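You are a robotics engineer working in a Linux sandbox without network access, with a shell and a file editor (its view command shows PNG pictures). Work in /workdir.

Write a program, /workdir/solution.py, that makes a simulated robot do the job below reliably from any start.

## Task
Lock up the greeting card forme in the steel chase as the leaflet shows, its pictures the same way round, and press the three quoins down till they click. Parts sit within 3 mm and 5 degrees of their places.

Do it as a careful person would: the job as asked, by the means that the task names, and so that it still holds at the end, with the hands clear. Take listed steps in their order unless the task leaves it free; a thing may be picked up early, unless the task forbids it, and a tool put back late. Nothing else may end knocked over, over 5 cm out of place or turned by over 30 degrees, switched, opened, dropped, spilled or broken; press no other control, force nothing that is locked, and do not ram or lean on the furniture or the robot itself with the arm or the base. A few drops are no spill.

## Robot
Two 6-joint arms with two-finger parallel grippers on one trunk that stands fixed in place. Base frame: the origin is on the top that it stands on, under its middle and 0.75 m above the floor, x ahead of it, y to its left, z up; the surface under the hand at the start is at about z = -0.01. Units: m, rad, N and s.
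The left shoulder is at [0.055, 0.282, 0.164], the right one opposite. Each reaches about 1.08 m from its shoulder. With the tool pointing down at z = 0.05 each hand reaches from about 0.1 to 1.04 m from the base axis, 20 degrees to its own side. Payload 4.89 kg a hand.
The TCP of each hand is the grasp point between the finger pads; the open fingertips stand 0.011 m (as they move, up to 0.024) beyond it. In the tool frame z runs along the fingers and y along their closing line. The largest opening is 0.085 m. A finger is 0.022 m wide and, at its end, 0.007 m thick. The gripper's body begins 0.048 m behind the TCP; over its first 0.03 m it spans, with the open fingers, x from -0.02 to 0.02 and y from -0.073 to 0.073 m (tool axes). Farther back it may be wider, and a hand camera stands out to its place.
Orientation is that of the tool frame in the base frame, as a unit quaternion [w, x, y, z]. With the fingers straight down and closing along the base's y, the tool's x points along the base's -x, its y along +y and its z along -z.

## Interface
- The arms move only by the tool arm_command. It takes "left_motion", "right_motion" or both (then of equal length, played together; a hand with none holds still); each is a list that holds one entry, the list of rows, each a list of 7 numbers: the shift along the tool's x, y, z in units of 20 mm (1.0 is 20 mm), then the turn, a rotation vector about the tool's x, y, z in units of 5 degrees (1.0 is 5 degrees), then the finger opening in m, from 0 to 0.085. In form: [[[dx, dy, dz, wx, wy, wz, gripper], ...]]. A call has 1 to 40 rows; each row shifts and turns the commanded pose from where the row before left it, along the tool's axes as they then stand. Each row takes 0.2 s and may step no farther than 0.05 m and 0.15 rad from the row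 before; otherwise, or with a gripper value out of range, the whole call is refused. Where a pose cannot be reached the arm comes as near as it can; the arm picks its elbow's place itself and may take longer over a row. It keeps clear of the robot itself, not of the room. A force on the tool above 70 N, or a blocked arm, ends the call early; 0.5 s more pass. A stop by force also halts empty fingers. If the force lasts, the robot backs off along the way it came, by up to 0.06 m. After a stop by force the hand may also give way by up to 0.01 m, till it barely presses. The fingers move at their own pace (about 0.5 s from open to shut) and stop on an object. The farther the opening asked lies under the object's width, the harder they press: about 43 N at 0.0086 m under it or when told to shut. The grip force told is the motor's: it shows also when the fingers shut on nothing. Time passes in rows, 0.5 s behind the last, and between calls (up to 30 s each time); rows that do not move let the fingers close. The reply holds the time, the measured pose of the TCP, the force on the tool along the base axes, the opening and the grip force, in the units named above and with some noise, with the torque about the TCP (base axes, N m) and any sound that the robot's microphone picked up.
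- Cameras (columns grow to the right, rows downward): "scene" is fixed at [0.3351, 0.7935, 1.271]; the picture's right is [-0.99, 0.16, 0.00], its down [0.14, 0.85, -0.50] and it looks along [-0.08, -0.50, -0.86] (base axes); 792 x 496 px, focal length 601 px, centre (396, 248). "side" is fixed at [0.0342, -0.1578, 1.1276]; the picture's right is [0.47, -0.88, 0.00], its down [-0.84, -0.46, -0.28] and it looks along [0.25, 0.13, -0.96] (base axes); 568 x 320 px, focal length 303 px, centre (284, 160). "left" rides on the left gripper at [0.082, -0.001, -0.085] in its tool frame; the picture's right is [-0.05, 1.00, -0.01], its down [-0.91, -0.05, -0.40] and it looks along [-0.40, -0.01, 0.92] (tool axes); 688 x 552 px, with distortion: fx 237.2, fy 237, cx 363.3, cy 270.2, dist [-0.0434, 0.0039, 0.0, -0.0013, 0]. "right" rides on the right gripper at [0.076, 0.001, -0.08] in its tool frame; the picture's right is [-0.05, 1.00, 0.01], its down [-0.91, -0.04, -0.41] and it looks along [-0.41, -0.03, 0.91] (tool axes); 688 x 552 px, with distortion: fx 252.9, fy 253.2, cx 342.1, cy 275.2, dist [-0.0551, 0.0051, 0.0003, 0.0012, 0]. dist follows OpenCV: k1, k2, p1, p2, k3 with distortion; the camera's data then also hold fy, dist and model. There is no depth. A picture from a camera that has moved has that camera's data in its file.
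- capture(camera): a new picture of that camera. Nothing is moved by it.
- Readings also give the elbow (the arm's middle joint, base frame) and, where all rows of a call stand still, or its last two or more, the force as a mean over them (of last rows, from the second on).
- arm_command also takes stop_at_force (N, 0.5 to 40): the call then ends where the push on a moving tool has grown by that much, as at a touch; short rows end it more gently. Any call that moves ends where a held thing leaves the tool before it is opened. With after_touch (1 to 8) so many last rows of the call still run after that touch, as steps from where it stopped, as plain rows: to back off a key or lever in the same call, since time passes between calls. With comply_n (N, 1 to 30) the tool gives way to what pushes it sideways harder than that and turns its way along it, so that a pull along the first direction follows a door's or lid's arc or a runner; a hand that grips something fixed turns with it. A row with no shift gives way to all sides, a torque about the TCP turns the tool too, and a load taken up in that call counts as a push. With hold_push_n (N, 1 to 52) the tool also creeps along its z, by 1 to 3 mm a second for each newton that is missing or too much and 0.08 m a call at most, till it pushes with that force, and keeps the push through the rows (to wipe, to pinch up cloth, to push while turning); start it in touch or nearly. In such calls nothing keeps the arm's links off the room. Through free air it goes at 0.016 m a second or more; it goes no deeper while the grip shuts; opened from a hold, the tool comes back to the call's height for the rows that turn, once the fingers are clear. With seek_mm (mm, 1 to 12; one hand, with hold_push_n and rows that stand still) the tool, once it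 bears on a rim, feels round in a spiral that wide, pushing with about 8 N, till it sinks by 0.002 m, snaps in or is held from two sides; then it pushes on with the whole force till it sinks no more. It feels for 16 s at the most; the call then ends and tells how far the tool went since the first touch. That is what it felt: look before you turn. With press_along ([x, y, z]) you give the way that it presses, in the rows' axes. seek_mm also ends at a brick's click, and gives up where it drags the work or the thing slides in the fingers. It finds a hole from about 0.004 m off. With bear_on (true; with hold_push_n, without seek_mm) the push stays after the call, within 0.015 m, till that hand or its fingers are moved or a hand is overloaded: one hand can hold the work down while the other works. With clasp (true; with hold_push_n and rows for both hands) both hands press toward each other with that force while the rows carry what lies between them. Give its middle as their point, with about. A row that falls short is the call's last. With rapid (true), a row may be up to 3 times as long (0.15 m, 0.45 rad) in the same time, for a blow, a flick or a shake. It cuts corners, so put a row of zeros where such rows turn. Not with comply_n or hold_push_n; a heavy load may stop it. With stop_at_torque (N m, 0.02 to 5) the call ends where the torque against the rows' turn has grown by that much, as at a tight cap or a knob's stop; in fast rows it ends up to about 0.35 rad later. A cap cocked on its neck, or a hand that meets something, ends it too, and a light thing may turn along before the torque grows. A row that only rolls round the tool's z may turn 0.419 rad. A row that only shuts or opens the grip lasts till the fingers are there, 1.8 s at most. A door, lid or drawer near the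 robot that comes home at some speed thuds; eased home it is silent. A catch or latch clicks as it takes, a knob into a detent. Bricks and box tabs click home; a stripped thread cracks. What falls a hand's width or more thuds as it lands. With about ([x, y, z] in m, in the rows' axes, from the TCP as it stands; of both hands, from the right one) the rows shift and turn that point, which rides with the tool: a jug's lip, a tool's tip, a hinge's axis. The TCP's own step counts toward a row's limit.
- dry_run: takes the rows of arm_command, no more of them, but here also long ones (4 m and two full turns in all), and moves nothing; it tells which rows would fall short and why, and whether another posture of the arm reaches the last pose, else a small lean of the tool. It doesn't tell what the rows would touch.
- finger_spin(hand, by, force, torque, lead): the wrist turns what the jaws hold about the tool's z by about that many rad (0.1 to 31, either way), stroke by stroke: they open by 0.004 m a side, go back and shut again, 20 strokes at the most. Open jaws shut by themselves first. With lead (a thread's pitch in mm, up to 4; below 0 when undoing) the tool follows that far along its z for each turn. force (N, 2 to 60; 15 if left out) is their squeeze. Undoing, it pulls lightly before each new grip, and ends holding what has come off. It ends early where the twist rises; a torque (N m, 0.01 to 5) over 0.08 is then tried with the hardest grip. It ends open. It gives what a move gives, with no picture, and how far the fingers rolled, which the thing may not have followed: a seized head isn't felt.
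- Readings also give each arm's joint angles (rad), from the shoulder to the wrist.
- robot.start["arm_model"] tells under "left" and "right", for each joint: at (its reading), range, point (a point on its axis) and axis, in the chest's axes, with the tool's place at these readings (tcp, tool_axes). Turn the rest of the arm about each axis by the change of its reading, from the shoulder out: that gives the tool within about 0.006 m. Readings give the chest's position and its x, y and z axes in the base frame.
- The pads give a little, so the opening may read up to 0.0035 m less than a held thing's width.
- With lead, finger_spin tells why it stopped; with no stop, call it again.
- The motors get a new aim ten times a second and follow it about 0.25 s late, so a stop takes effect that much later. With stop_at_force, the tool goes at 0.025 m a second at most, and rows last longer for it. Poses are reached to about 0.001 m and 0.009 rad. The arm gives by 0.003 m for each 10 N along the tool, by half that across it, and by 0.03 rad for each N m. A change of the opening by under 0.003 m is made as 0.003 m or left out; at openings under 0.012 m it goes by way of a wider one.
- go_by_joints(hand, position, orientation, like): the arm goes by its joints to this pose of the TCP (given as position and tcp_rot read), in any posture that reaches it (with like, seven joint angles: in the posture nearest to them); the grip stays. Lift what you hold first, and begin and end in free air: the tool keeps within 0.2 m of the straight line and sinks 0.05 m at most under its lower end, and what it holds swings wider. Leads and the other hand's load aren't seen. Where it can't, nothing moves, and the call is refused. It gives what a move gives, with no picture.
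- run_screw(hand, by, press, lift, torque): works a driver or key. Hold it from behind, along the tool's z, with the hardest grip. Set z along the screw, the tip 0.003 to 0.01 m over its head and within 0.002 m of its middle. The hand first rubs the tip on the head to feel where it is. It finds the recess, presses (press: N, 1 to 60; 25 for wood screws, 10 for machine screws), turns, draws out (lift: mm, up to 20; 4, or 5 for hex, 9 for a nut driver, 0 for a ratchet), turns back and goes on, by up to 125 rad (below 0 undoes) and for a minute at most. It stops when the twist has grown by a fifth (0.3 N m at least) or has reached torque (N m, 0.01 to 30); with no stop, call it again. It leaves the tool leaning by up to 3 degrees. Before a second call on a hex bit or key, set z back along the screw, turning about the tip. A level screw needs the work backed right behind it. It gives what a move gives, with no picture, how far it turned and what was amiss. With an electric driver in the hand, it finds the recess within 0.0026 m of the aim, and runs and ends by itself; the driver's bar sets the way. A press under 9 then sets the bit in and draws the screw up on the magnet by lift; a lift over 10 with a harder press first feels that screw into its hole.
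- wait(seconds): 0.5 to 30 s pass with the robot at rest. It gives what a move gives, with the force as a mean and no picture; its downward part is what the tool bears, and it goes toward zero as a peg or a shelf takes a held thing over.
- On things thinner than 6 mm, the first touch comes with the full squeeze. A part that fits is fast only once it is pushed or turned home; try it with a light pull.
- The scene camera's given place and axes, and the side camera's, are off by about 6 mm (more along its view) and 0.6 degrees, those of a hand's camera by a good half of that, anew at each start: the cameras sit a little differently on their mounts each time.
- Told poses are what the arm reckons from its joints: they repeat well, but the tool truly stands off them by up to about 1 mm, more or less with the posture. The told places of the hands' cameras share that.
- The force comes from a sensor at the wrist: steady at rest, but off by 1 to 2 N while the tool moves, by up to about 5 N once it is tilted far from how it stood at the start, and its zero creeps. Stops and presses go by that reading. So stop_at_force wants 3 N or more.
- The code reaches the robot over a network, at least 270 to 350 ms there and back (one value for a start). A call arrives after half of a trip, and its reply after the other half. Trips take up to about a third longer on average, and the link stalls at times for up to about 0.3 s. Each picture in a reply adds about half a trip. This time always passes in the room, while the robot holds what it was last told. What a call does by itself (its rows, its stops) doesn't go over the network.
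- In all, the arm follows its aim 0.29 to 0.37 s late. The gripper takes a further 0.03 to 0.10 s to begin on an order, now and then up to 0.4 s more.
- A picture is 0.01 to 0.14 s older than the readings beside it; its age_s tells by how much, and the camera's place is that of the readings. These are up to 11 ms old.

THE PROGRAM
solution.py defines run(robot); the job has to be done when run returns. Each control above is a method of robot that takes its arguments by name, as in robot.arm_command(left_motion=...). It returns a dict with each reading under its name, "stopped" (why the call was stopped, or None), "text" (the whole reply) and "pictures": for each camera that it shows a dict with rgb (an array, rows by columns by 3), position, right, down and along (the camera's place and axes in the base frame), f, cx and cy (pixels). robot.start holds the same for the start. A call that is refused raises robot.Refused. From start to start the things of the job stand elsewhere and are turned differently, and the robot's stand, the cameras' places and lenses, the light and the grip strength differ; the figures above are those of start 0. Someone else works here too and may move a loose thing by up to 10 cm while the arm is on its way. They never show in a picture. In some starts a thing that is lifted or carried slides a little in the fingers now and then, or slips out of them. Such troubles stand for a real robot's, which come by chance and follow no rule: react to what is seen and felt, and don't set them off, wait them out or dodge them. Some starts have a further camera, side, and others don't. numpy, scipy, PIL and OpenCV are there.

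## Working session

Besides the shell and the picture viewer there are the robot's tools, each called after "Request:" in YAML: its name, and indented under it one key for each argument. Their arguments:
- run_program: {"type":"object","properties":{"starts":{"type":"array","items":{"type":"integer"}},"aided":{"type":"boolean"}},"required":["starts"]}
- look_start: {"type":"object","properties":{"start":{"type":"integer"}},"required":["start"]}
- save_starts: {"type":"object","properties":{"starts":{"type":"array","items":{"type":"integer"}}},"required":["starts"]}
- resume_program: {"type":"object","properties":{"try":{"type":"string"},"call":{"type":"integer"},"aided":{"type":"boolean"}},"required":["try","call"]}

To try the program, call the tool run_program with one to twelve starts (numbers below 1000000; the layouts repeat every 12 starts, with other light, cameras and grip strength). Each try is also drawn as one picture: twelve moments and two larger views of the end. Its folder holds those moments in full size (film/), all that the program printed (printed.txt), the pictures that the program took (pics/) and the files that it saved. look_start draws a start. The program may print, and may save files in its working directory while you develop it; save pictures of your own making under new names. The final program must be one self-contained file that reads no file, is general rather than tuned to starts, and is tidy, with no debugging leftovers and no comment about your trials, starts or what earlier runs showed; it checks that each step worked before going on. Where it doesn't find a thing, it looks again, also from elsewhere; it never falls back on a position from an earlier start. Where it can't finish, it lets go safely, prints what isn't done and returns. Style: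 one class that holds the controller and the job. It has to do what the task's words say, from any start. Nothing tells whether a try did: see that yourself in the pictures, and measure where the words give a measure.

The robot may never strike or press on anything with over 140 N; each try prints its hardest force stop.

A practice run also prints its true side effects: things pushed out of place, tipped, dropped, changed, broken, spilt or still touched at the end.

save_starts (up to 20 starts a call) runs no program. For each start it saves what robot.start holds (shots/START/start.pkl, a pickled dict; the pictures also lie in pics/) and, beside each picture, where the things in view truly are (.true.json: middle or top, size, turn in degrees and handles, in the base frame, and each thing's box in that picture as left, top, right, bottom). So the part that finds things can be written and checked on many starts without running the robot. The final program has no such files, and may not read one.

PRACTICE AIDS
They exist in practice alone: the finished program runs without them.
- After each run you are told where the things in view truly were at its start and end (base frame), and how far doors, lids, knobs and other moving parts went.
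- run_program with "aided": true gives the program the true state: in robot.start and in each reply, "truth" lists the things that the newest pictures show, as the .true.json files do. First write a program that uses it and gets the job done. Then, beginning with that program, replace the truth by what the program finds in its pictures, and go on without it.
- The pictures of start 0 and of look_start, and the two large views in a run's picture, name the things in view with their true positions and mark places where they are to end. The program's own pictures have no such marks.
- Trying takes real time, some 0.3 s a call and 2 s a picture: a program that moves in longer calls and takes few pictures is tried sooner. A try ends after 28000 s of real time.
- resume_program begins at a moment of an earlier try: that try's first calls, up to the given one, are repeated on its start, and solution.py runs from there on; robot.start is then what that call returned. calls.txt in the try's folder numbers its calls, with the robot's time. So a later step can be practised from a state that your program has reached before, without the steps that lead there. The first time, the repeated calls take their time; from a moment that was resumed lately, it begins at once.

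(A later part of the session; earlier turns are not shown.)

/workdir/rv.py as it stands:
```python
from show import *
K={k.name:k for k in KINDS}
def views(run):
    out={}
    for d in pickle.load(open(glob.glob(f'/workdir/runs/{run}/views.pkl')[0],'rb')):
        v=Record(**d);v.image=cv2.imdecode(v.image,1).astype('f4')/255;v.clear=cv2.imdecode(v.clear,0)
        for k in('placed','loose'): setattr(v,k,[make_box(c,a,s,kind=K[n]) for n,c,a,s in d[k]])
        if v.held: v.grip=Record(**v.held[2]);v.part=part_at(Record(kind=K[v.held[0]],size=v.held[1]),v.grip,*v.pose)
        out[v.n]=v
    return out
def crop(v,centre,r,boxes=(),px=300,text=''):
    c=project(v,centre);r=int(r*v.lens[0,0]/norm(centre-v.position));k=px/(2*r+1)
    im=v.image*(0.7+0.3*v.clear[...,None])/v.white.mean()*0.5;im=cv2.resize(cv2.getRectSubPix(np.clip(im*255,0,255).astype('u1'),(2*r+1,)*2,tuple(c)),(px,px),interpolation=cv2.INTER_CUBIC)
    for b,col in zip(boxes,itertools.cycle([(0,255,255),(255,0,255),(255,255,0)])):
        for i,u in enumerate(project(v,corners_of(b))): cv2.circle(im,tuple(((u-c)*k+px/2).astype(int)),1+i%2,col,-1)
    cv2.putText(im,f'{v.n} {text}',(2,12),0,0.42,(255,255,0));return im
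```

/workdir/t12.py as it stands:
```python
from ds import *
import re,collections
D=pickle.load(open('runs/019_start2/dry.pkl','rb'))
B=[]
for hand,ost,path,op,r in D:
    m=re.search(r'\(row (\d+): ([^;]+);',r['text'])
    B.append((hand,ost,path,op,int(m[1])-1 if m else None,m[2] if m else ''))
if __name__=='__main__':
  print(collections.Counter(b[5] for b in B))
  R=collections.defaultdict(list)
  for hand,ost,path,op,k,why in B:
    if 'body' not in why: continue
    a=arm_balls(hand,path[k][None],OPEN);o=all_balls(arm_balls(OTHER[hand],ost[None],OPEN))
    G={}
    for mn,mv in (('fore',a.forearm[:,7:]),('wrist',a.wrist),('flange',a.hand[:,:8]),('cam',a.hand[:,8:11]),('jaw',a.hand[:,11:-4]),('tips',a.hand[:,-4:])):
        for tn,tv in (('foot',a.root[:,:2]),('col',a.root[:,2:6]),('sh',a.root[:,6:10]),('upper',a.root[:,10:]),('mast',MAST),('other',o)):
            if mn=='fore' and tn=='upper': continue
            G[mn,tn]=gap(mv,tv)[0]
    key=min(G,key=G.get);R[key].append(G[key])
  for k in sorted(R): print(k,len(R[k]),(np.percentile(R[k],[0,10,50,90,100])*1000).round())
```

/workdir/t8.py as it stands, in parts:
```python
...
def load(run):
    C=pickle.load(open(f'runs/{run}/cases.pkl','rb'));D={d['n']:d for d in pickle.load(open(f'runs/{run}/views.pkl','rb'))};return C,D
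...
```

```bash
cd /workdir && sed -n '112,146p' runs/022_start104/log.txt | cut -c1-200; sed -n '468,494p' runs/022_start104/calls.txt | tr '\n' ';'; for r in runs/020_* runs/022_*; do echo $r $(grep -E "REPLY|touch_top|press" $r/log.txt | tail -12 | sed -E "s/^ *[0-9]+ //; s/REPLY None//; s/\[\]//g; s/. touch_top//; s/. press True/|/" | cut -c1-30 | tr -d '\n'); done
```

```text
 417 l look_closely red quoin True [463.4, 45.6, 1.5] score 0.98 cost 1.7 
 421 l pick True open-width -0.1 rolled False 
 425 l lower short 3.1 
 425 l find_slot True [0.1, -0.7, 3.1] 
 429 l measure True score 0.96 sight 1.00 at [-57.7, 61.7] yaw -0.0 
 429 l seat 13 True [0.5, -0.4] 
 433 r look_closely red quoin True [226.6, 343.6, 1.5] score 0.93 cost 3.2 
 437 r pick True open-width -0.1 rolled False 
 441 r lower short 13.7 
 446 r find_slot True [1.3, -0.2, 2.6] 
 450 r measure True score 0.95 sight 1.00 at [-58.0, -23.2] yaw -0.0 
 450 r seat 14 True [0.2, 0.1] 
 452 r look_closely blue quoin True [345.9, 119.4, 1.5] score 0.96 cost 1.7 
 456 r pick True open-width -0.1 rolled False 
 460 r lower short 13.5 
 464 r find_slot True [0.0, -0.9, 2.0] 
 468 r measure True score 0.92 sight 1.00 at [13.6, -89.1] yaw 0.0 
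 468 r seat 15 True [0.0, 0.1] 
 470 r touch_top 1.1 
 471 REPLY None [] []
 475 r touch_top 1.0 
 476 REPLY stopped in row 5 (right hand): the force on the tool passed its limit at 106 N (the readings are from after the stop); the commanded pose is now the measured one ['snap'] []
 477 r press True 
 479 r touch_top 1.0 
 480 REPLY None [] []
 483 r touch_top 1.1 
 484 REPLY stopped in row 5 (right hand): the force on the tool passed its limit at 145 N (the readings are from after the stop); the commanded pose is now the measured one ['snap'] []
 485 r press True 
 487 r touch_top 1.1 
 488 REPLY None [] []
 492 r touch_top 1.1 
 493 REPLY None ['snap'] []
 494 r press True 
 502 r measure True score 0.66 sight 1.00 at [-16.2, 91.5] yaw 0.1 
 502 r shifted SHIFTED [] 
468 1289.1 s capture;469 1291.5 s arm_command;470 1295.9 s arm_command;471 1300.0 s arm_command;472 1301.3 s arm_command;473 1302.5 s arm_command;474 1304.0 s arm_command;475 1308.4 s arm_command;476 1310.3 s arm_command;477 1311.5 s arm_command;478 1317.2 s arm_command;479 1321.7 s arm_command;480 1325.9 s arm_command;481 1327.2 s arm_command;482 1328.5 s arm_command;483 1333.1 s arm_command;484 1334.8 s arm_command;485 1336.1 s arm_command;486 1339.6 s arm_command;487 1344.2 s arm_command;488 1348.3 s arm_command;489 1349.6 s arm_command;490 1350.9 s arm_command;491 1352.3 s arm_command;492 1356.8 s arm_command;493 1360.8 s arm_command;494 1362.1 s arm_command;runs/020_start25 ['snap'] | 1.4 1.3 ['snap'] | 1.3 1.3 ['snap'] |
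runs/020_start27 REPLY stopped in row 7 (left hREPLY stopped in row 7 (left hREPLY stopped in row 7 (right ["row 3 (row 3: the arm wouldREPLY stopped in row 24 (left
runs/020_start28 REPLY stopped in row 7 (left h 1.1 ['snap'] | 1.2 ['snap'] | 1.2 ['snap'] |
runs/020_start29 1.1 ['snap'] | 0.8 ['snap'] | 0.9 ['snap'] |
runs/020_start31 ['snap'] | 1.0 1.2 ['snap'] | 1.1 1.2 ['snap'] |
runs/020_start32 1.0 ['snap'] | 0.9 ['snap'] | 1.0 ['snap'] |
runs/020_start33 1.3 ['snap'] | 1.2 ['snap'] | 1.3 ['snap'] |
runs/020_start34 0.8 ['snap'] | 1.0 ['snap'] | 1.1 ['snap'] |
runs/020_start50 ["row 25 (row 25: the arm wou ["row 6 (row 6: the arm wouldREPLY stopped in row 1 (right 1.2 ['snap'] | 1.3 ['snap'] | 1.1 ['snap'] |
runs/022_start100 REPLY stopped in row 18 (right 1.5 ['snap'] | 1.2 ['snap'] | 0.1 |
runs/022_start101 REPLY stopped in row 13 (right 1.2 ['snap'] | 1.0 ['snap'] | 1.0 ['snap'] |
runs/022_start102 ['snap'] | 1.3 1.0 ['snap'] | 1.3 1.2 ['snap'] |
runs/022_start103 0.8 ['snap'] | 0.9 0.9 ['snap'] | 1.0 ['snap'] |
runs/022_start104 REPLY stopped in row 5 (right | 1.0 1.1 REPLY stopped in row 5 (right | 1.1 1.1 ['snap'] |
runs/022_start105 REPLY stopped in row 10 (left 0.9 ['snap'] ['pop'] | ['snap'] 1.1 ['snap'] | 1.1 ['snap'] |
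runs/022_start106
runs/022_start107 REPLY stopped in row 10 (left 1.1 ['snap'] | 1.2 ['snap'] | 1.3 ['snap'] |
runs/022_start108 1.1 ['snap'] | 1.2 ['snap'] | 1.0 ['snap'] |
runs/022_start109 0.9 ['snap'] | 1.0 ['snap'] | 0.9 ['snap'] |
runs/022_start110 ["row 31 (row 31: the arm wouREPLY stopped in row 5 (left h ["row 26 (row 26: the arm wouREPLY stopped in row 10 (left ["row 28 (row 28: the arm wouREPLY stopped in row 5 (left h ["row 29 (row 29: the arm wouREPLY stopped in row 9 (left h ["row 31 (row 31: the arm wouREPLY stopped in row 15 (left ["row 29 (row 29: the arm wouREPLY stopped in row 10 (left
runs/022_start111 ["row 4 (row 4: the arm would 1.2 ['snap'] | 1.1 ['snap'] | 1.1 ['snap'] |grep: runs/022_start106/log.txt: No such file or directory
```

```bash
cd /workdir && cp solution.py /tmp/dev_solution.py && cat > solution.py <<'E'
import numpy as np
def run(robot):
    r=robot.start; z0=r['right_position'][2]
    print(r['right_position'],r['right_tcp_rot'],r['right_contact_force'],r['right_opening'])
    tot=0
    for step in [2]*4+[1]*10:
        r=robot.arm_command(right_motion=[[[0,0,step/2/20,0,0,0,0.0]]*2+[[0]*7]*2]);tot+=step
        print(tot,round((r['right_position'][2]-z0)*1000,2),np.round(r['right_contact_force'],1),r.get('heard'),r['stopped'],{k:v for k,v in r.items() if 'hard' in k or 'allow' in k})
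        if r.get('heard') or r['stopped']: break
    print(r['text'])
E
```

```text
(no output)
```

Request:
resume_program:
  try: "022_start104"
  call: 470

```text
start 104: the program ran to its end; ended at 1319 s after 12 calls; force stops 0; side effects: fq front1 is still touched; picture: runs/023_start104/film.png
truly, at the start (base frame, m): long wooden stick middle [0.045, -0.109, 0.0], turned -144.0 degrees; copper lantern die middle [0.411, -0.286, 0.004], turned 171.0 degrees; green spacer middle [0.322, -0.441, 0.001], turned -85.0 degrees; big brass die middle [0.374, -0.582, 0.004], turned 26.0 degrees; green spacer middle [0.407, -0.349, 0.001], turned -168.0 degrees; copper lantern die middle [0.392, -0.144, 0.004], turned 5.0 degrees; long wooden stick middle [0.164, 0.082, 0.0], turned -33.0 degrees; black quad middle [0.098, -0.306, 0.001], turned 165.0 degrees; long brass die middle [0.339, -0.351, 0.004], turned 142.0 degrees; small coin die middle [0.208, -0.364, 0.004], turned 123.0 degrees; black quad middle [0.229, -0.437, 0.001], turned -169.0 degrees; long wooden stick middle [0.271, 0.133, 0.0], turned 94.0 degrees; dark side stick middle [0.173, -0.199, 0.0], turned -173.0 degrees; red spring quoin middle [0.226, 0.344, 0.002], turned -108.0 degrees; red spring quoin middle [0.463, 0.045, 0.002], turned 59.0 degrees; blue spring quoin middle [0.346, 0.119, 0.002], turned -174.0 degrees
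truly, at the end (base frame, m): long wooden stick middle [0.246, -0.131, 0.005], turned -85.0 degrees; copper lantern die middle [0.321, -0.187, 0.008], turned -85.0 degrees; green spacer middle [0.311, -0.085, 0.006], turned -85.0 degrees; big brass die middle [0.315, -0.124, 0.008], turned -85.0 degrees; green spacer middle [0.318, -0.162, 0.006], turned 95.0 degrees; copper lantern die middle [0.309, -0.061, 0.008], turned -85.0 degrees; long wooden stick middle [0.284, -0.127, 0.005], turned -85.0 degrees; black quad middle [0.272, -0.198, 0.006], turned -175.0 degrees; long brass die middle [0.264, -0.117, 0.008], turned -85.0 degrees; small coin die middle [0.269, -0.175, 0.008], turned 95.0 degrees; black quad middle [0.259, -0.06, 0.006], turned -175.0 degrees; long wooden stick middle [0.345, -0.121, 0.005], turned 95.0 degrees; dark side stick middle [0.303, -0.215, 0.005], turned -84.0 degrees; red spring quoin middle [0.228, -0.177, 0.008], turned -85.0 degrees; red spring quoin middle [0.22, -0.093, 0.006], turned -85.0 degrees; blue spring quoin middle [0.306, -0.236, 0.008], turned 95.0 degrees
[0.2197, -0.0929, 0.0403] [0.002, 0.741, -0.672, 0.002] [-0.3, -0.3, 0.1] 0.0
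2 -0.1 [-1.1 -0.9  5.5] None None {"right joints allow a turn about the tool's z of": [3.84, -2.094]}
4 -0.2 [-1.7 -0.3 11.1] None None {"right joints allow a turn about the tool's z of": [3.84, -2.094]}
6 -0.3 [-4.1 -3.  17.7] None None {"right joints allow a turn about the tool's z of": [3.84, -2.094]}
8 -0.4 [-4.  -2.3 22.7] None None {"right joints allow a turn about the tool's z of": [3.84, -2.094]}
9 -0.5 [-4.6 -2.9 25.8] None None {"right joints allow a turn about the tool's z of": [3.84, -2.094]}
10 -0.5 [-4.9 -2.6 25.8] None None {"right joints allow a turn about the tool's z of": [3.84, -2.094]}
11 -0.5 [-5.2 -3.3 28.8] None None {"right joints allow a turn about the tool's z of": [3.84, -2.094]}
12 -0.5 [-5.7 -3.8 31.7] None None {"right joints allow a turn about the tool's z of": [3.84, -2.094]}
13 -0.5 [-6.7 -4.2 34.9] None None {"right joints allow a turn about the tool's z of": [3.84, -2.094]}
14 -0.6 [-7.  -4.6 37.5] None None {"right joints allow a turn about the tool's z of": [3.84, -2.094]}
15 -0.9 [-7.  -5.  40.1] None None {"right joints allow a turn about the tool's z of": [3.84, -2.094]}
16 -1.8 [-9.4 -7.2 43. ] snap None {"right joints allow a turn about the tool's z of": [3.84, -2.094]}
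clock: 1318.4
left_position: [-0.0255, 0.9292, 0.4393]
left_tcp_rot: [-0.001, 0.842, -0.539, 0.001]
left_contact_force: [0.3, -0.1, -0.7]
left_mean force: [0.12, 0.07, -0.76]
left_ft_torque: [0.01, 0.03, 0.01]
left_opening: 0.0851
left_grip_force: 0.2
left_joint angles: [-2.002, 0.04, 0.0, 1.292, 1.333, 1.567, 0.0]
left_elbow: [0.0591, 0.438, 0.5891]
right_position: [0.2196, -0.0927, 0.0385]
right_tcp_rot: [0.002, 0.741, -0.672, 0.001]
right_contact_force: [-9.4, -7.2, 43.0]
right_mean force: [-9.29, -7.36, 42.9]
right_ft_torque: [-0.13, 0.18, 0.01]
right_opening: 0.0
right_grip_force: 31.3
right_joint angles: [0.742, -0.007, 0.0, 2.482, 2.471, 1.573, -0.927]
right_elbow: [0.053, -0.417, 0.589]
right joints allow a turn about the tool's z of: [3.84, -2.094]
chest position: [-0.0, 0.0003, 0.164]
chest axes: [[1.0, 0.0, 0.0003], [0.0, 1.0, -0.0001], [-0.0003, 0.0001, 1.0]]
heard: snap
```

```bash
cd /workdir && tail -32 runs/022_start105/log.txt | cut -c1-170; grep -l pop runs/*/log.txt; echo; tail -32 runs/022_start100/log.txt | head -24| cut -c1-220
```

```text
 429 r find_slot True [0.4, -0.0, 2.6] 
 433 r measure True score 0.98 sight 1.00 at [-59.3, 63.6] yaw -0.7 
 433 r seat 13 True [-0.0, 0.3] 
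 436 r look_closely red quoin True [375.1, -417.9, 0.7] score 0.98 cost 1.7 
 440 r pick True open-width 0.2 rolled False 
 445 r lower short 1.1 
 445 r find_slot True [-0.1, 0.2, 1.1] 
 449 r measure True score 0.98 sight 1.00 at [-59.0, -23.6] yaw -0.2 
 449 r seat 14 True [0.3, 0.1] 
 449 r plan_move REST blue quoin turns 0 swing 0.0 to [313.1, -389.5, 0.3] 
 451 r look_closely blue quoin True [200.2, -431.9, 0.7] score 0.98 cost 4.7 
 451 r plan_move REST blue quoin turns 0 swing 0.0 to [327.6, -374.4, 0.3] 
 456 r pick True open-width 0.2 rolled False 
 459 r lower short 2.0 
 465 l look_closely blue quoin True [328.8, -374.7, 0.3] score 0.88 cost 2.2 
 469 l pick True open-width 0.2 rolled False 
 472 l lower short 0.9 
 472 l find_slot True [0.4, -0.4, 0.9] 
 476 l measure True score 0.94 sight 1.00 at [14.0, -91.2] yaw 0.2 
 476 l seat 15 True [0.1, -0.3] 
 478 l touch_top 0.9 
 479 REPLY None ['snap'] []
 480 REPLY None ['pop'] []
 480 l press True 
 481 REPLY None ['snap'] []
 482 l touch_top 1.1 
 483 REPLY None ['snap'] []
 484 l press True 
 486 l touch_top 1.1 
 487 REPLY None ['snap'] []
 488 l press True 
 494 l shifted SHIFTED [] 
runs/022_start105/log.txt

 383 l lower short 1.0 
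 383 l find_slot True [0.4, -0.1, 1.0] 
 387 l measure True score 0.98 sight 1.00 at [-59.3, 63.8] yaw -0.3 
 387 l seat 13 True [0.4, 0.0] 
 389 l look_closely red quoin True [551.5, 198.9, 7.5] score 0.98 cost 2.0 
 393 l pick True open-width 0.2 rolled False 
 396 l lower short 1.2 
 396 l find_slot True [-0.0, -0.2, 1.2] 
 400 l measure True score 0.95 sight 1.00 at [-59.4, -24.1] yaw 0.5 
 400 l seat 14 True [0.4, -0.2] 
 404 r look_closely blue quoin True [186.8, 189.4, 7.5] score 0.97 cost 2.2 
 407 r pick False open-width 20.6 rolled False 
 417 r locate exam blue quoin at [170.2, 139.6, 6.9] up [ 0. -0.  1.] e0.54 c0.84 f0.96 n5 
 417 r look_closely blue quoin True [170.2, 139.6, 6.9] score 1.45 cost 1.7 
 421 r pick True open-width 0.1 rolled False 
 424 r lower short 12.4 
 425 REPLY stopped in row 18 (right hand): the force on the tool changed by as much as was asked; the commanded pose now lies on the row's line, as far along as the tool got ['snap'] []
 425 r find_slot True [0.1, -1.0, -1.0] 
 429 r measure True score 0.97 sight 1.00 at [14.0, -92.0] yaw -0.9 
 429 r seat 15 True [0.1, -0.1] 
 431 r touch_top 1.5 
 432 REPLY None ['snap'] []
 433 r press True 
 435 r touch_top 1.2 
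```

```bash
cd /workdir && cat dev/p1_kin.py; grep -E "travel FAILED" runs/022_start110/log.txt | awk '{print $2,$5,$6,$7,$8,$9,$10,$11}' | sort | uniq -c | sort -rn | head -12; grep REPLY runs/022_start110/log.txt | sed -E 's/^ *[0-9]+ //; s/row [0-9]+/row N/g; s/[0-9.]+ (m|rad)/X/g' | cut -c1-260 | sort | uniq -c | sort -rn | head
```

```text
# ---------------------------------------------------------------- arms
# A stance fixes one arm: (swing of the shoulder, reach and height of the wrist, pitch and
# roll of the tool, last joint). The right arm is treated as the mirror image of the left.

SHOULDER = np.array([0.06, 0.42, 0.164])
UPPER_ARM, FOREARM, WRIST, HAND, ASIDE = 0.425, 0.392, 0.1, 0.242, 0.134
STANCE_WEIGHT = np.array([0.5, 1.0, 1.0, 0.3, 0.3, 0.12])


def stance_of(hand, position, axes):
    """Inverse kinematics, for one tool pose or many."""
    mirror = np.array([1.0, SIDE[hand], 1.0])
    axes = axes * mirror[:, None] * mirror
    wrist = position * mirror - HAND * axes[..., 2]
    x, y = wrist[..., 0] - SHOULDER[0], wrist[..., 1] - SHOULDER[1]
    reach = np.sqrt(np.maximum(x * x + y * y - ASIDE ** 2, 0))
    swing = wrap(np.arctan2(y, x) + np.arctan2(ASIDE, reach))
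    local = turn(2, -swing) @ axes @ tool_axes(0)
    pitch = np.arctan2(local[..., 0, 2], local[..., 2, 2])
    roll = -np.arcsin(np.clip(local[..., 1, 2], -1, 1))
    rest = turn(0, -roll) @ turn(1, -pitch) @ local
    last = np.arctan2(rest[..., 1, 0], rest[..., 0, 0])
    return np.stack(np.broadcast_arrays(swing, reach, wrist[..., 2], pitch, roll, last), -1)


def pose_of(hand, stance):
    """Forward kinematics, for one stance or many."""
    swing, reach, height, pitch, roll, last = np.moveaxis(np.asarray(stance, float), -1, 0)
    plane = turn(2, swing)
    axes = plane @ turn(1, pitch) @ turn(0, roll) @ tool_axes(last)
    wrist = SHOULDER + plane[..., 0] * reach[..., None] - plane[..., 1] * ASIDE
    wrist[..., 2] = height
    mirror = np.array([1.0, SIDE[hand], 1.0])
    return (wrist + HAND * axes[..., 2]) * mirror, axes * mirror[:, None] * mirror


def chain(a, b, radius, count):
    """Balls (x, y, z, radius) in a row from a to b."""
    a, b = np.broadcast_arrays(np.asarray(a, float), np.asarray(b, float))
    centres = a[..., None, :] + (b - a)[..., None, :] * np.linspace(0, 1, count)[:, None]
    return np.concatenate([centres, np.full(centres.shape[:-1] + (1,), radius)], -1)


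MAST = np.vstack([chain([0, 0, 0.0], [0, 0, 0.05], 0.06, 3),
                  chain([-0.13, 0, 0.1], [0.045, 0, 0.1], 0.034, 8),
                  chain([0, 0, 0.12], [-0.19, 0, 0.9], 0.03, 24)])
FLANGES = np.array([[SHOULDER[0] + 0.061 * np.cos(angle), side * SHOULDER[1] + 0.061 * np.sin(angle), 0.01, 0.016]
                    for side in (-1, 1) for angle in np.radians(np.arange(0, 360, 15))])


def gripper_balls(opening):
    """Balls that cover the gripper, in the tool's frame; the last four cover the fingertips."""
    half, tip = opening / 2, tip_length(opening)
    jaw = [(0.018, -0.075, 0.028), (0.053, -0.072, 0.021), (0.036 + half / 2, tip - 0.072, 0.02),
           (half + 0.016, tip - 0.052, 0.02), (half + 0.008, tip - 0.03, 0.014), (half + 0.004, tip - 0.011, 0.011)]
    return np.vstack([chain([0, 0, -HAND - 0.045], [0, 0, -0.115], 0.042, 8),
                      [[0.078, 0, -0.097, 0.03], [0.05, 0, -0.11, 0.02], [-0.044, 0, -0.1, 0.03]],
                      [[0, side * y, z, radius] for y, z, radius in jaw for side in (-1, 1)]])


def finger_points(opening):
    """Points on the fingers' surfaces, in the tool's frame."""
    profile = ((0, 7.5), (3, 7.5), (6, 8), (7.5, 13), (11, 15), (15, 17), (20, 17), (28, 18), (36, 20))
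    return np.array([[x * MM, side * (opening / 2 + share * thickness * MM), tip_length(opening) - height * MM]
                     for height, thickness in profile for side in (-1, 1) for share in (0, 0.5, 1)
                     for x in ((-11, 11) if share == 0.5 else (-11, -5.5, 0, 5.5, 11))])


def carried(local, position, axes):
    """Points or balls of the tool's frame in the base frame, for one tool pose or many."""
    moved = position[..., None, :] + local[:, :3] @ np.swapaxes(axes, -1, -2)
    return np.concatenate([moved, np.broadcast_to(local[:, 3:], moved.shape[:-1] + (local.shape[1] - 3,))], -1)


def arm_balls(hand, stances, opening):
    """Balls that cover an arm in each stance, and whether the joints allow that stance."""
    swing, reach, height, pitch, roll, last = stances.T
    plane = turn(2, swing)
    mirror = np.array([1.0, SIDE[hand], 1.0])

    def at(ahead, aside, above):
        local = np.stack(np.broadcast_arrays(ahead, aside, above, swing)[:3], -1)
        return (SHOULDER + np.einsum("nij,nj->ni", plane, local)) * mirror

    x, z = reach - WRIST * np.cos(pitch), height - SHOULDER[2] + WRIST * np.sin(pitch)
    span = np.maximum(np.hypot(x, z), MM)
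    cosine = (UPPER_ARM ** 2 + span ** 2 - FOREARM ** 2) / (2 * UPPER_ARM * span)
    lift = np.arctan2(x, z) - np.arccos(np.clip(cosine, -1, 1))
    ex, ez = UPPER_ARM * np.sin(lift), UPPER_ARM * np.cos(lift)
    allowed = ((span > 0.135) & (span < 0.803) & (lift > -1.55) & (reach > 0.08)
               & (abs(swing) < 2.9) & (abs(last) < 3.0) & (abs(roll) < 1.15))
    position, axes = pose_of(hand, stances)
    wrist = position - HAND * axes[..., 2]
    knee = at(x, -ASIDE, z)
    return Record(
        allowed=allowed, position=position, axes=axes,
        root=np.concatenate([chain(at(0, 0, -0.16), at(0, 0, -0.13), 0.062, 2),
                             chain(at(0, 0, -0.09), at(0, 0, 0.032), 0.066, 4),
                             chain(at(0, -0.04, 0), at(0, -0.165, 0), 0.066, 4),
                             chain(at(0, -0.138, 0), at(ex, -0.138, ez), 0.054, 11)], 1),
        elbow=chain(at(ex, -0.16, ez), at(ex, -0.007, ez), 0.066, 5),
        forearm=chain(at(ex, -0.007, ez), at(x, -0.007, z), 0.044, 12),
        wrist=np.concatenate([chain(at(x, 0.025, z), knee, 0.045, 6),
                              chain(knee - 0.5 * (wrist - knee), wrist, 0.045, 6)], 1),
        hand=carried(gripper_balls(opening), position, axes))


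def all_balls(arm):
    return np.concatenate([arm.root, arm.elbow, arm.forearm, arm.wrist, arm.hand], 1)


def lowest(balls):
    return (balls[..., 2] - balls[..., 3]).min(-1)


def gap(a, b):
    """Least distance between two sets of balls, for each stance."""
    p, q = a[..., :3], b[..., :3]
    square = (p * p).sum(-1)[..., None] + (q * q).sum(-1)[..., None, :] - 2 * p @ np.swapaxes(q, -1, -2)
    return (np.sqrt(np.maximum(square, 0)) - a[..., 3:] - b[..., None, :, 3]).min((-1, -2))


def own_gap(arm):
    """Clearance of an arm from itself and from the mast."""
    outer = np.concatenate([arm.forearm[:, 7:], arm.wrist, arm.hand], 1)
    return np.minimum.reduce([gap(outer[:, 5:], arm.root), gap(outer[:, :5], arm.root[:, :10]),
                              gap(arm.hand[:, 5:], arm.forearm), gap(all_balls(arm), MAST) + 0.01])


def between(a, b, step=0.012):
    count = int(np.ceil(abs((b - a) * STANCE_WEIGHT).sum() / step)) + 1
    return np.linspace(a, b, max(count, 2))


def find_route(start, goal, is_free, rng):
    """Stances from start to goal whose straight links are free, or None."""
    def linked(a, b):
        return is_free(between(a, b, 0.08)).all() and is_free(between(a, b)).all()

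    def length(route):
        return sum(norm((b - a) * STANCE_WEIGHT) for a, b in zip(route, route[1:]))

    if linked(start, goal):
        return [start, goal]
    trees = [[[start]], [[goal]]]
    routes = []
    for attempt in range(900):
        mine, theirs = trees[attempt % 2], trees[1 - attempt % 2]
        spread = np.array([0.4, 0.15, 0.12, 0.0, 0.0, 0.5]) * rng.uniform(0.3, 1.5)
        share = rng.uniform(size=6)
        share[4] = share[3]
        aim = start + (goal - start) * share + rng.normal(size=6) * spread + [0, 0, 0.06, 0, 0, 0]
        branch = min(mine, key=lambda b: norm((b[-1] - aim) * STANCE_WEIGHT))
        steps = between(branch[-1], aim)
        reached = np.argmin(np.append(is_free(steps), False))
        if reached < 4:
            continue
        branch = branch + [steps[reached - 2]]
        mine.append(branch)
        near = min(theirs, key=lambda b: norm((b[-1] - branch[-1]) * STANCE_WEIGHT))
        for other in (theirs[0], near):
            if linked(branch[-1], other[-1]):
                routes.append((branch + other[::-1])[::1 - 2 * (attempt % 2)])
                break
        if len(routes) >= 5:
            break
    if not routes:
        return None
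    route, short = min(routes, key=length), [start]
    while len(route) > 1:
        far = next(i for i in range(len(route) - 1, 0, -1) if i == 1 or linked(route[0], route[i]))
        route = route[far:]
        short.append(route[0])
    return short


     16 l [-0.38 0.29 0.2 0.92 0.47 -0.34] got
     15 l [-0.38 0.29 0.2 0.92 0.48 -0.34] got
     14 l [-0.37 0.29 0.2 0.92 0.47 -0.33] got
     11 l [-1.42 0.21 0.27 0.33 0.45 -0.9 ]
     10 l [-0.38 0.29 0.2 0.92 0.47 -0.33] got
      9 l [-0.29 0.24 0.25 0.63 0.44 2.62] got
      5 l [-0.29 0.24 0.24 0.63 0.44 -0.52] got
      4 l [-0.38 0.29 0.2 0.92 0.48 -0.33] got
      4 l [-0.29 0.24 0.24 0.63 0.44 -0.53] got
      4 l [-0.28 0.24 0.24 0.63 0.43 -0.52] got
      3 l [-1.43 0.21 0.27 0.33 0.45 -0.9 ]
      2 l [-0.39 0.29 0.2 0.92 0.48 -0.34] got
     95 REPLY None ["row N (row N: the arm would meet the robot's body; short by X and X)"] []
     77 REPLY stopped in row N (left hand): the arm was blocked (arm near the robot's body); the commanded pose is now the measured one ["row N (row N: the arm would meet the robot's body; short by X and X)"] []
     10 REPLY stopped in row N (left hand): the arm was blocked (arm near the robot's body); the commanded pose is now the measured one [] []
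```

```bash
cd /workdir && grep -v REPLY runs/022_start110/log.txt | awk '$1>=383' | grep -vE "plan_move REST|locate exam" | cut -c1-130 | head -36; echo; grep -B1 -A8 "REST black quad" runs/020_start50/log.txt | grep -vE "plan_move REST|locate exam" | cut -c1-200 | head -16
```

```text
 383 l look_closely black quad True [150.0, 370.7, 3.1] score 0.97 cost 7.7 
 384 l travel FAILED [-0.29  0.24  0.24  0.63  0.43 -0.52] got [-0.4   0.26  0.25  0.58  0.4  -0.54] 
 384 l pick False open-width 27.6 rolled False 
 398 l look_closely black quad True [150.2, 371.0, 2.3] score 0.96 cost 7.7 
 399 l travel FAILED [-0.28  0.24  0.24  0.64  0.44 -0.52] got [ 0.02  0.24  0.27  0.62  0.36 -0.4 ] 
 399 l pick False open-width 27.6 rolled False 
 412 l look_closely black quad True [150.0, 370.8, 2.9] score 0.97 cost 7.7 
 413 l travel FAILED [-0.29  0.24  0.24  0.63  0.44 -0.52] got [-0.14  0.26  0.25  0.61  0.37 -0.46] 
 413 l pick False open-width 27.6 rolled False 
 420 l travel FAILED [-1.43  0.21  0.27  0.33  0.45 -0.9 ] got [-1.18  0.21  0.28  0.35  0.41 -0.9 ] 
 427 l look_closely black quad True [149.8, 371.0, 2.5] score 0.96 cost 7.7 
 428 l travel FAILED [-0.28  0.24  0.24  0.63  0.43 -0.52] got [-0.15  0.26  0.25  0.62  0.37 -0.44] 
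 428 l pick False open-width 27.6 rolled False 
 441 l look_closely black quad True [149.9, 370.7, 2.5] score 0.98 cost 7.7 
 442 l travel FAILED [-0.28  0.24  0.24  0.63  0.43 -0.52] got [-0.15  0.26  0.25  0.61  0.37 -0.45] 
 442 l pick False open-width 27.6 rolled False 
 455 l look_closely black quad True [150.0, 370.8, 3.0] score 0.96 cost 7.7 
 456 l travel FAILED [-0.28  0.24  0.24  0.63  0.43 -0.52] got [-0.17  0.26  0.25  0.62  0.38 -0.45] 
 456 l pick False open-width 27.6 rolled False 
 469 l look_closely black quad True [150.1, 370.9, 2.7] score 0.96 cost 7.7 
 470 l travel FAILED [-0.29  0.24  0.24  0.63  0.44 -0.53] got [-0.14  0.26  0.25  0.61  0.37 -0.46] 
 470 l pick False open-width 27.6 rolled False 
 480 l look_closely black quad True [149.9, 370.9, 2.7] score 0.99 cost 7.7 
 481 l travel FAILED [-0.29  0.24  0.24  0.63  0.44 -0.52] got [-0.43  0.26  0.25  0.57  0.39 -0.55] 
 481 l pick False open-width 27.6 rolled False 
 494 l look_closely black quad True [150.1, 370.9, 2.5] score 0.97 cost 7.7 
 495 l travel FAILED [-0.29  0.24  0.24  0.63  0.44 -0.52] got [ 0.07  0.25  0.26  0.62  0.36 -0.43] 
 495 l pick False open-width 27.6 rolled False 
 508 l look_closely black quad True [150.1, 371.0, 2.7] score 0.97 cost 7.7 
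 509 l travel FAILED [-0.29  0.24  0.24  0.63  0.44 -0.53] got [-0.15  0.26  0.25  0.61  0.37 -0.46] 
 509 l pick False open-width 27.6 rolled False 
 522 l look_closely black quad True [150.1, 370.7, 3.2] score 0.96 cost 7.7 
 523 l travel FAILED [-0.29  0.24  0.24  0.63  0.44 -0.53] got [-0.14  0.26  0.25  0.62  0.37 -0.45] 
 523 l pick False open-width 27.6 rolled False 
 536 l look_closely black quad True [149.9, 370.8, 2.5] score 0.98 cost 7.7 
 537 l travel FAILED [-0.28  0.24  0.24  0.63  0.43 -0.52] got [-0.16  0.26  0.25  0.61  0.38 -0.46] 

 353 r seat 9 True [0.9, 0.7] 
 356 l look_closely black quad True [149.6, 370.6, 2.7] score 0.96 cost 8.2 
 357 REPLY stopped in row 7 (left hand): the arm was blocked (arm near the robot's body); the commanded pose is now the measured one ["row 7 (row 7: the arm would meet the robot's body; short by 0.01 
 357 l travel FAILED [-0.28  0.24  0.24  0.63  0.43 -0.52] got [-0.2   0.24  0.26  0.47  0.32 -0.52] 
 357 l pick False open-width 27.4 rolled False 
 359 l look_closely black quad True [149.5, 370.7, 2.7] score 0.96 cost 7.7 
 360 REPLY None ["row 7 (row 7: the arm would meet the robot's body; short by 0.012 m and 0.07 rad)"] []
 371 l travel FAILED [-0.28  0.24  0.24  0.63  0.43 -0.52] got [-0.27  0.24  0.25  0.58  0.39 -0.58] 
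 371 l pick False open-width 27.4 rolled False 
 377 r look_closely black quad True [149.8, 370.6, 2.7] score 0.96 cost 7.2 
 380 REPLY None ["row 32 (row 32: the arm would meet the robot's body; short by 0.015 m and 0.07 rad)"] []
 391 l travel FAILED [ 0.28  0.28  0.21  0.9   0.23 -0.47] got [ 0.35  0.28  0.23  0.88  0.23 -0.46] 
 391 l pick False open-width 31.5 rolled False 
 398 r look_closely black quad True [149.6, 370.8, 2.7] score 0.96 cost 7.2 
 401 REPLY None ["row 37 (row 37: the arm would meet the robot's body; short by 0.009 m and 0.052 rad)"] []
 403 l travel FAILED [-0.45  0.27  0.21  0.81  0.51 -0.14] got [-0.31  0.28  0.23  0.78  0.49 -0.15] 
```

```bash
cd /workdir && cp /tmp/dev_solution.py solution.py; cat ds.py | head -20; cat st.py; cat off.py; grep -v REPLY runs/020_start50/log.txt | awk '$1>=403 && $1<=470' | cut -c1-150
```

```text
import pickle,glob,os,sys
from geo import truth
for _f in sorted(glob.glob('/workdir/dev/p[0-6]*.py')): exec(compile(open(_f).read(),_f,'exec'))
def st_pose(st,h):
    w,x,y,z=st[h+'_tcp_rot'];return np.array(st[h+'_position']),Rotation.from_quat([x,y,z,w]).as_matrix()
def to_view(l):
    p=dict(l['pic']);p['rgb']=cv2.imdecode(p['rgb'],1);v=make_view(p);h=l['hand'];st=l['state']
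    if h in HANDS:
        o=OTHER[h];me=arm_balls(h,stance_of(h,*st_pose(st,h))[None],OPEN);ot=arm_balls(o,stance_of(o,*st_pose(st,o))[None],OPEN)
        mask_robot(v,*st_pose(st,h),st[h+'_opening'],np.vstack([MAST,me.root[0],all_balls(ot)[0]]))
    v.hand=h;v.tag=l['tag'];v.log=l
    return v
def dataset(s,tags=None):
    L=pickle.load(open(f'/workdir/runs/008_start{s}/data.pkl','rb'))
    return [to_view(l) for l in L if 'pic' in l and (tags is None or l['tag'] in tags)],{l['hand']:l['p'][2]-tip_length(0.016) for l in L if l['tag']=='touch'}
def true_scale(s): return [t for t in truth(s) if t['name']=='long wooden stick'][0]['size'][0]/0.168
def prep(s,tags):
    C=pickle.load(open('/workdir/chases.pkl','rb'));V,_=dataset(s,tags)
    for v in V:
        mount_camera(v,C[s,v.hand].mount);im,ok=plan_picture(v,plan_grid(np.array([0.25,0,0]),(0.22,0.55),0.008));v.white=np.median(im[ok],0);v.chase=C[s,v.hand]
from rv import *
exec(compile(open('dev/p7_job.py').read()+open('dev/p8_work.py').read(),'job','exec'))
def state(v):
    st={}
    for h in HANDS:
        p,R=pose_of(h,PARKS[0]);q=Rotation.from_matrix(R).as_quat();st[h+'_position']=p;st[h+'_tcp_rot']=np.roll(q,1)
    j=Compositor(Record(start=st));j.hand=v.hand;j.chases={h:v.chase for h in HANDS};j.fixtures=v.fixtures;j.placed=list(v.placed);j.loose=[loose_part(p,0.6) for p in v.loose];j.lost_at=v.lost_at
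    return j
def told(p): return '%s at %s up %s e%.2f c%.2f f%.2f' % (p.kind.name, (p.centre*1000).round(1), p.axes[2].round(2), p.edges, p.colour, p.face)
from ds import *
import time
exec(open('dev/p6_plan.py').read());exec(compile(open('dev/p7_job.py').read(),'dev/p7_job.py','exec'))
C=pickle.load(open('chases.pkl','rb'));L=pickle.load(open('leaflets.pkl','rb'));CA=pickle.load(open('cartons.pkl','rb'));K={k.name:k for k in KINDS}
def world(s):
    st={}
    for h in HANDS:
        p,R=pose_of(h,PARKS[0]);q=Rotation.from_matrix(R).as_quat();st[h+'_position']=p;st[h+'_tcp_rot']=np.roll(q,1)
    j=Compositor(Record(start=st));j.chases={h:C[s,h] for h in HANDS};c=j.chase;j.fixtures=[L[s]]+CA[s]
    for t in truth(s):
        k=K[NAMES[t['name']]];j.loose.append(make_box([*t['centre'][:2],j.level+k.size[2]*c.scale/2],turn(2,np.radians(t['yaw']+90)),k.size*c.scale,kind=k))
    return j
def job(s):
    j=world(s);o=f'{s}: ';t0=time.time()
    for i,(k,_,_) in enumerate(FORME):
        p=[p for p in j.loose if p.kind is k][0];pl=j.place_of(i);P=j.plan_move(p,pl)
        if P is None: o+=f'\n   [{i} {k.name} NONE {p.centre.round(3)} {np.degrees(yaw_of(p)):.0f}]'
        else:
            j.hand=P.hand
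            if P.cost>2.6 or not P.into_chase: o+=f' {i}{P.hand[0]}{P.cost:.1f}'+(f'p{P.park[0]}' if P.park[0]!=2 else '')+('' if P.into_chase else f' REST{P.landing.centre.round(2)}')
        j.forget(p);j.placed.append(pl)
    return o+f' t={time.time()-t0:.0f}'
if __name__=='__main__':
    from multiprocessing import Pool
    for o in Pool(2).imap(job,range(12)): print(o)
 403 l travel FAILED [-0.45  0.27  0.21  0.81  0.51 -0.14] got [-0.31  0.28  0.23  0.78  0.49 -0.15] 
 403 l pick False open-width 31.5 rolled False 
 403 l plan_move REST black quad turns 0 swing 0.0 to [331.0, 286.6, 3.1] 
 410 r look_closely black quad True [149.4, 370.6, 2.7] score 0.91 cost 7.2 
 410 r plan_move REST black quad turns 0 swing 0.0 to [333.8, 276.3, 2.7] 
 422 r travel FAILED [-1.13  0.79  0.28  0.14 -0.48 -1.86] got [-1.12  0.79  0.28  0.13 -0.48 -1.85] 
 422 r pick False open-width 27.4 rolled False 
 422 r plan_move REST black quad turns 0 swing 0.0 to [330.1, 276.4, 2.7] 
 435 r locate exam black quad at [149.5, 370.6, 3.4] up [-0.  0.  1.] e0.47 c0.58 f0.50 n5 
 435 r look_closely black quad True [149.5, 370.6, 3.4] score 1.02 cost 7.7 
 435 r plan_move REST black quad turns 0 swing 0.0 to [331.0, 274.6, 2.7] 
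 449 l travel FAILED [0.03 0.28 0.22 0.83 0.31 0.03] got [0.06 0.28 0.23 0.82 0.31 0.03] 
 449 l pick False open-width 31.5 rolled False 
 449 l plan_move REST black quad turns 0 swing 0.0 to [325.7, 255.0, 3.1] 
 462 l locate exam black quad at [149.7, 370.7, 3.0] up [0. 0. 1.] e0.36 c0.60 f0.50 n5 
 462 l look_closely black quad True [149.7, 370.7, 3.0] score 0.92 cost 11.2 
 462 l plan_move REST black quad turns 0 swing 0.0 to [326.4, 289.7, 3.0] 
 463 l travel FAILED [-0.38  0.29  0.2   0.92  0.48 -0.34] got [-0.19  0.3   0.22  0.83  0.39 -0.3 ] 
 463 l pick False open-width 27.5 rolled False 
 463 l plan_move REST black quad turns 0 swing 0.0 to [327.4, 277.3, 3.0] 
```

```bash
cd /workdir && cat dev/dry.py; grep -v REPLY runs/020_start50/log.txt | awk '$1>=464 && $1<=560' | grep -E "pick|travel" | cut -c1-150; cat runs/019_start2/printed.txt | head -30 | cut -c1-300
```

```text
def lock_up(s):
    for s.hand in HANDS: s.shift(UP * max(0.0, 0.36 - s.pose()[0][2]))
    out = []; rng = np.random.default_rng(int(abs(s.robot.start['left_position'][0]) * 1e4))
    for hand, park in (('left', PARKS[0]), ('right', PARKS[1])):
        s.take_over(hand, park); home = np.array([-0.5, 0.45, 0.45, 0, 0, 0]); s.travel(home); home = s.stance(hand)
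        ost = s.stance(OTHER[hand]); other = all_balls(arm_balls(OTHER[hand], ost[None], OPEN))
        def g(st):
            a = arm_balls(hand, st, 0.04); return np.where(a.allowed, np.minimum(own_gap(a), gap(all_balls(a), other)), -1)
        n = 0
        while n < 450:
            c = np.array([[0.06, 0.42 * SIDE[hand]], [0.06, 0.42 * SIDE[hand]], [0.06, -0.42 * SIDE[hand]], [0, 0]][rng.integers(4)])
            P = np.c_[c + rng.uniform(-0.25, 0.25, (200, 2)), rng.uniform(0, 0.15, 200)]
            A = turn(2, rng.uniform(-3.14, 3.14, 200)) @ turn(0, rng.uniform(-0.3, 0.3, 200)) @ tool_axes(np.zeros(200), rng.uniform(-1, 0.7, 200))
            st = stance_of(hand, P, A); gg = g(st); st = st[(gg > -0.04) & (gg < -0.01) & (P[:, 0] > -0.05)]
            for goal in st[:4]:
                line = np.linspace(home, goal, 100); gl = g(line); k = np.argmax(gl < 0.07)
                if k < 55 or gl.min() < -0.5: continue
                path = np.vstack([np.linspace(home, line[k], 11)[1:], np.linspace(line[k], goal, 31)[1:]])
                p, a = s.aims[hand]; rows = []; op = float(rng.choice([0.03, 0.085]))
                for q, b in zip(*pose_of(hand, path)):
                    rows.append([*((q - p) @ a / 0.02).tolist(), *(np.degrees(to_rotvec(a.T @ b)) / 5).tolist(), op]); p, a = q, b
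                try: r = s.robot.r.dry_run(**{hand + '_motion': [rows]})
                except s.robot.Refused as e: r = {'text': 'REFUSED %s' % e}
                out.append((hand, ost, path, op, {k: v for k, v in r.items() if k not in ('pictures', 'truth')})); n += 1
    pickle.dump(out, open('dry.pkl', 'wb'))
    return ['data only']
Compositor.lock_up = lock_up
 477 l travel FAILED [-0.38  0.29  0.2   0.92  0.48 -0.34] got [-0.51  0.3   0.23  0.73  0.41 -0.43] 
 477 l pick False open-width 27.5 rolled False 
 504 r travel FAILED [-1.07  0.66  0.24 -0.39 -0.66  2.16] got [-1.06  0.65  0.25 -0.38 -0.65  2.15] 
 504 r pick False open-width 27.5 rolled False 
 528 r pick True open-width -0.1 rolled False 
 529 r travel FAILED [-0.78  0.7   0.24  0.01 -0.75  1.56] got [-1.05  0.79  0.24  0.28 -0.71  1.16] 
 549 r pick True open-width -0.2 rolled False 
Not done: data only
calls 11 pictures 0 cpu 14 clock 346.9
```

```bash
cd /workdir; ls -la runs/019_start2/ | head; grep -l "dry.pkl" *.py; cat t13.py | head -40; python - <<'E'
import pickle,collections,re
D=pickle.load(open('runs/019_start2/dry.pkl','rb'));print(len(D))
print(collections.Counter(re.sub(r'[0-9.]+','N',d[4]['text'])[:110] for d in D).most_common(8))
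print([ (k,str(v)[:300]) for k,v in D[3][4].items()])
E
```

```text
total 3316
drwxr-xr-x  4 agent agent    4096 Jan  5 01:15 .
drwxr-xr-x 70 agent agent    4096 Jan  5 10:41 ..
-rw-r--r--  1 agent agent   17908 Jan  1  1970 calls.txt
-rw-r--r--  1 agent agent 2205288 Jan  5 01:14 dry.pkl
drwxr-xr-x  2 agent agent    4096 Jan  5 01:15 film
-rw-r--r--  1 agent agent 1031935 Jan  1  1970 film.png
-rw-r--r--  1 agent agent     167 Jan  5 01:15 log.txt
drwxr-xr-x  2 agent agent    4096 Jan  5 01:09 pics
-rw-r--r--  1 agent agent      59 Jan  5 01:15 printed.txt
an1.py
t12.py
from t12 import *
def pairs(hand,st,ost,op):
    a=arm_balls(hand,st[None],op);o=arm_balls(OTHER[hand],ost[None],OPEN);G={}
    for mn,mv in (('fore',a.forearm[:,7:]),('wrist',a.wrist),('flange',a.hand[:,:8]),('cam',a.hand[:,8:11]),('jaw',a.hand[:,11:-4]),('tips',a.hand[:,-4:])):
        for tn,tv in (('col',a.root[:,2:6]),('sh',a.root[:,6:10]),('upper',a.root[:,10:]),('mast',MAST),('ocol',o.root[:,2:6]),('osh',o.root[:,6:10]),('oupper',o.root[:,10:]),('fore',a.forearm)):
            if mn=='fore' and tn=='upper' or tn=='fore' and mn in('fore','wrist','flange'): continue
            G[mn,tn]=gap(mv,tv)[0]+(0.035 if tn=='mast' else 0)
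    key=min(G,key=G.get);return key,G[key]
if __name__=='__main__':
  for st in ([-0.22,0.25,0.26,0.61,0.42,-0.51],[-1.41,0.21,0.28,0.33,0.44,-0.87]):
    for op in (0.05,OPEN): print(op,pairs('left',np.array(st),PARKS[0] if 0 else np.array([2,.5,.68,0,0,0]),op))
  R=collections.defaultdict(list)
  for hand,ost,path,op,k,why in B:
    if k is None: continue
    key,g=pairs(hand,path[k],ost,OPEN);R[key+((op,) if key[0] in('jaw','tips') and key[1]=='sh' else ())+(why[-4:],)].append(g)
  for k in sorted(R,key=str): print(k,len(R[k]),(np.percentile(R[k],[0,10,50,90,100])*1000).round())
901
[('every row is in reach', 123), ('left hand would fall short: row N, N, N, N, N, N, N, N, N, N, N, N, N, N, N, N (row N: the arm would meet the ', 25), ("right hand would fall short: row N, N, N, N, N, N, N, N, N, N, N, N, N (row N: the arm would meet the robot's ", 25), ("right hand would fall short: row N, N, N, N, N, N, N (row N: the arm would meet the robot's body; short by N m", 24), ("left hand would fall short: row N, N, N, N, N (row N: the arm would meet the robot's body; short by N m and N ", 22), ("right hand would fall short: row N, N, N, N, N, N, N, N, N, N, N, N (row N: the arm would meet the robot's bod", 21), ('right hand would fall short: row N, N, N, N, N, N, N, N, N, N, N, N, N, N (row N: the arm would meet the robot', 21), ("right hand would fall short: row N, N, N, N, N, N (row N: the arm would meet the robot's body; short by N m an", 20)]
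[('stopped', 'None'), ('text', "left hand would fall short: row 23, 24, 25, 26, 27, 28, 29, 30, 31, 32, 33, 34, 35, 36, 37, 38, 39, 40 (row 23: the arm would meet the robot's body; short by 0.005 m and 0.017 rad; no clear posture reaches the last pose from here; it does with the tool turned by [-0.506, 0.105, -0.105] rad about the"), ('left hand would fall short', "row 23, 24, 25, 26, 27, 28, 29, 30, 31, 32, 33, 34, 35, 36, 37, 38, 39, 40 (row 23: the arm would meet the robot's body; short by 0.005 m and 0.017 rad; no clear posture reaches the last pose from here; it does with the tool turned by [-0.506, 0.105, -0.105] rad about the base axes)")]
```

```bash
cd /workdir && cat t12.py; OMP_NUM_THREADS=1 python t13.py; OMP_NUM_THREADS=1 python t12.py | tail -20
```

```text
from ds import *
import re,collections
D=pickle.load(open('runs/019_start2/dry.pkl','rb'))
B=[]
for hand,ost,path,op,r in D:
    m=re.search(r'\(row (\d+): ([^;]+);',r['text'])
    B.append((hand,ost,path,op,int(m[1])-1 if m else None,m[2] if m else ''))
if __name__=='__main__':
  print(collections.Counter(b[5] for b in B))
  R=collections.defaultdict(list)
  for hand,ost,path,op,k,why in B:
    if 'body' not in why: continue
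    a=arm_balls(hand,path[k][None],OPEN);o=all_balls(arm_balls(OTHER[hand],ost[None],OPEN))
    G={}
    for mn,mv in (('fore',a.forearm[:,7:]),('wrist',a.wrist),('flange',a.hand[:,:8]),('cam',a.hand[:,8:11]),('jaw',a.hand[:,11:-4]),('tips',a.hand[:,-4:])):
        for tn,tv in (('foot',a.root[:,:2]),('col',a.root[:,2:6]),('sh',a.root[:,6:10]),('upper',a.root[:,10:]),('mast',MAST),('other',o)):
            if mn=='fore' and tn=='upper': continue
            G[mn,tn]=gap(mv,tv)[0]
    key=min(G,key=G.get);R[key].append(G[key])
  for k in sorted(R): print(k,len(R[k]),(np.percentile(R[k],[0,10,50,90,100])*1000).round())
0.05 (('cam', 'sh'), np.float64(0.03715371867138159))
0.085 (('cam', 'sh'), np.float64(0.03715371867138159))
0.05 (('cam', 'col'), np.float64(0.033435426148131164))
0.085 (('jaw', 'sh'), np.float64(0.03164868732190458))
('cam', 'col', 'body') 4 [ 3.  3.  4.  9. 10.]
('cam', 'fore', 'body') 2 [29. 30. 35. 39. 40.]
('cam', 'mast', 'body') 30 [-2.  1.  6. 10. 12.]
('cam', 'ocol', ' arm') 42 [-27. -15.  -2.   4.  12.]
('cam', 'ocol', 'body') 11 [-5. -5.  8. 23. 24.]
('cam', 'osh', ' arm') 18 [-24. -11.  -5.   6.   7.]
('cam', 'osh', 'body') 6 [ 2.  3. 14. 26. 35.]
('cam', 'oupper', ' arm') 1 [14. 14. 14. 14. 14.]
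('cam', 'sh', 'body') 135 [-16.  -6.   2.   9.  28.]
('flange', 'mast', 'body') 6 [ 3.  5.  9. 12. 13.]
('flange', 'ocol', ' arm') 11 [-20. -17.  -6.   1.   2.]
('flange', 'ocol', 'body') 2 [ 8.  9. 14. 18. 19.]
('flange', 'osh', ' arm') 1 [5. 5. 5. 5. 5.]
('flange', 'oupper', ' arm') 4 [-15. -13.  -1.   9.  10.]
('flange', 'oupper', 'body') 3 [36. 36. 38. 44. 46.]
('fore', 'mast', 'body') 1 [16. 16. 16. 16. 16.]
('jaw', 'mast', 'body') 32 [-14.  -9.   5.  16.  22.]
('jaw', 'ocol', ' arm') 45 [-7. -0.  7. 12. 15.]
('jaw', 'ocol', 'body') 21 [ 6.  7. 17. 28. 30.]
('jaw', 'osh', ' arm') 32 [-11.  -3.   8.  15.  25.]
('jaw', 'osh', 'body') 1 [13. 13. 13. 13. 13.]
('jaw', 'sh', 0.03, 'body') 89 [-3.  3. 13. 19. 29.]
('jaw', 'sh', 0.085, 'body') 57 [-2.  4. 13. 18. 23.]
('tips', 'col', 'body') 1 [10. 10. 10. 10. 10.]
('tips', 'mast', 'body') 28 [-3.  2.  9. 20. 22.]
('tips', 'ocol', ' arm') 5 [ 6.  6.  7. 13. 14.]
('tips', 'ocol', 'body') 4 [23. 27. 35. 37. 38.]
('tips', 'osh', ' arm') 4 [ 1.  2.  9. 15. 15.]
('tips', 'sh', 0.03, 'body') 6 [ 5.  6. 10. 16. 17.]
('tips', 'sh', 0.085, 'body') 23 [ 7. 13. 17. 23. 25.]
('wrist', 'mast', 'body') 83 [-10.  -1.   8.  11.  14.]
('wrist', 'ocol', ' arm') 6 [-17. -13.  -6.   2.   3.]
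('wrist', 'ocol', 'body') 3 [33. 34. 36. 42. 43.]
('wrist', 'sh', 'body') 3 [-13. -13. -11.  -8.  -8.]
('wrist', 'upper', 'body') 58 [-19. -12.  -7.  -3.  26.]
Counter({"the arm would meet the robot's body": 609, 'the arm would meet the other arm': 169, '': 123})
('cam', 'col') 4 [ 3.  3.  4.  9. 10.]
('cam', 'mast') 30 [-37. -34. -29. -25. -23.]
('cam', 'other') 17 [-5. -1.  9. 23. 35.]
('cam', 'sh') 135 [-16.  -6.   2.   9.  28.]
('flange', 'mast') 6 [-32. -30. -26. -23. -22.]
('flange', 'other') 5 [ 8. 13. 36. 43. 46.]
('fore', 'mast') 3 [-19. -10.  25.  56.  64.]
('jaw', 'mast') 33 [-49. -43. -30. -19. -13.]
('jaw', 'other') 22 [ 6.  7. 17. 28. 30.]
('jaw', 'sh') 146 [-3.  3. 13. 18. 29.]
('tips', 'col') 1 [10. 10. 10. 10. 10.]
('tips', 'mast') 28 [-38. -33. -26. -15. -13.]
('tips', 'other') 4 [23. 27. 35. 37. 38.]
('tips', 'sh') 29 [ 5.  7. 16. 22. 25.]
('wrist', 'mast') 83 [-45. -36. -27. -24. -21.]
('wrist', 'other') 3 [33. 34. 36. 42. 43.]
('wrist', 'sh') 2 [-13. -13. -11.  -8.  -8.]
('wrist', 'upper') 58 [-19. -12.  -7.  -3.  26.]
```

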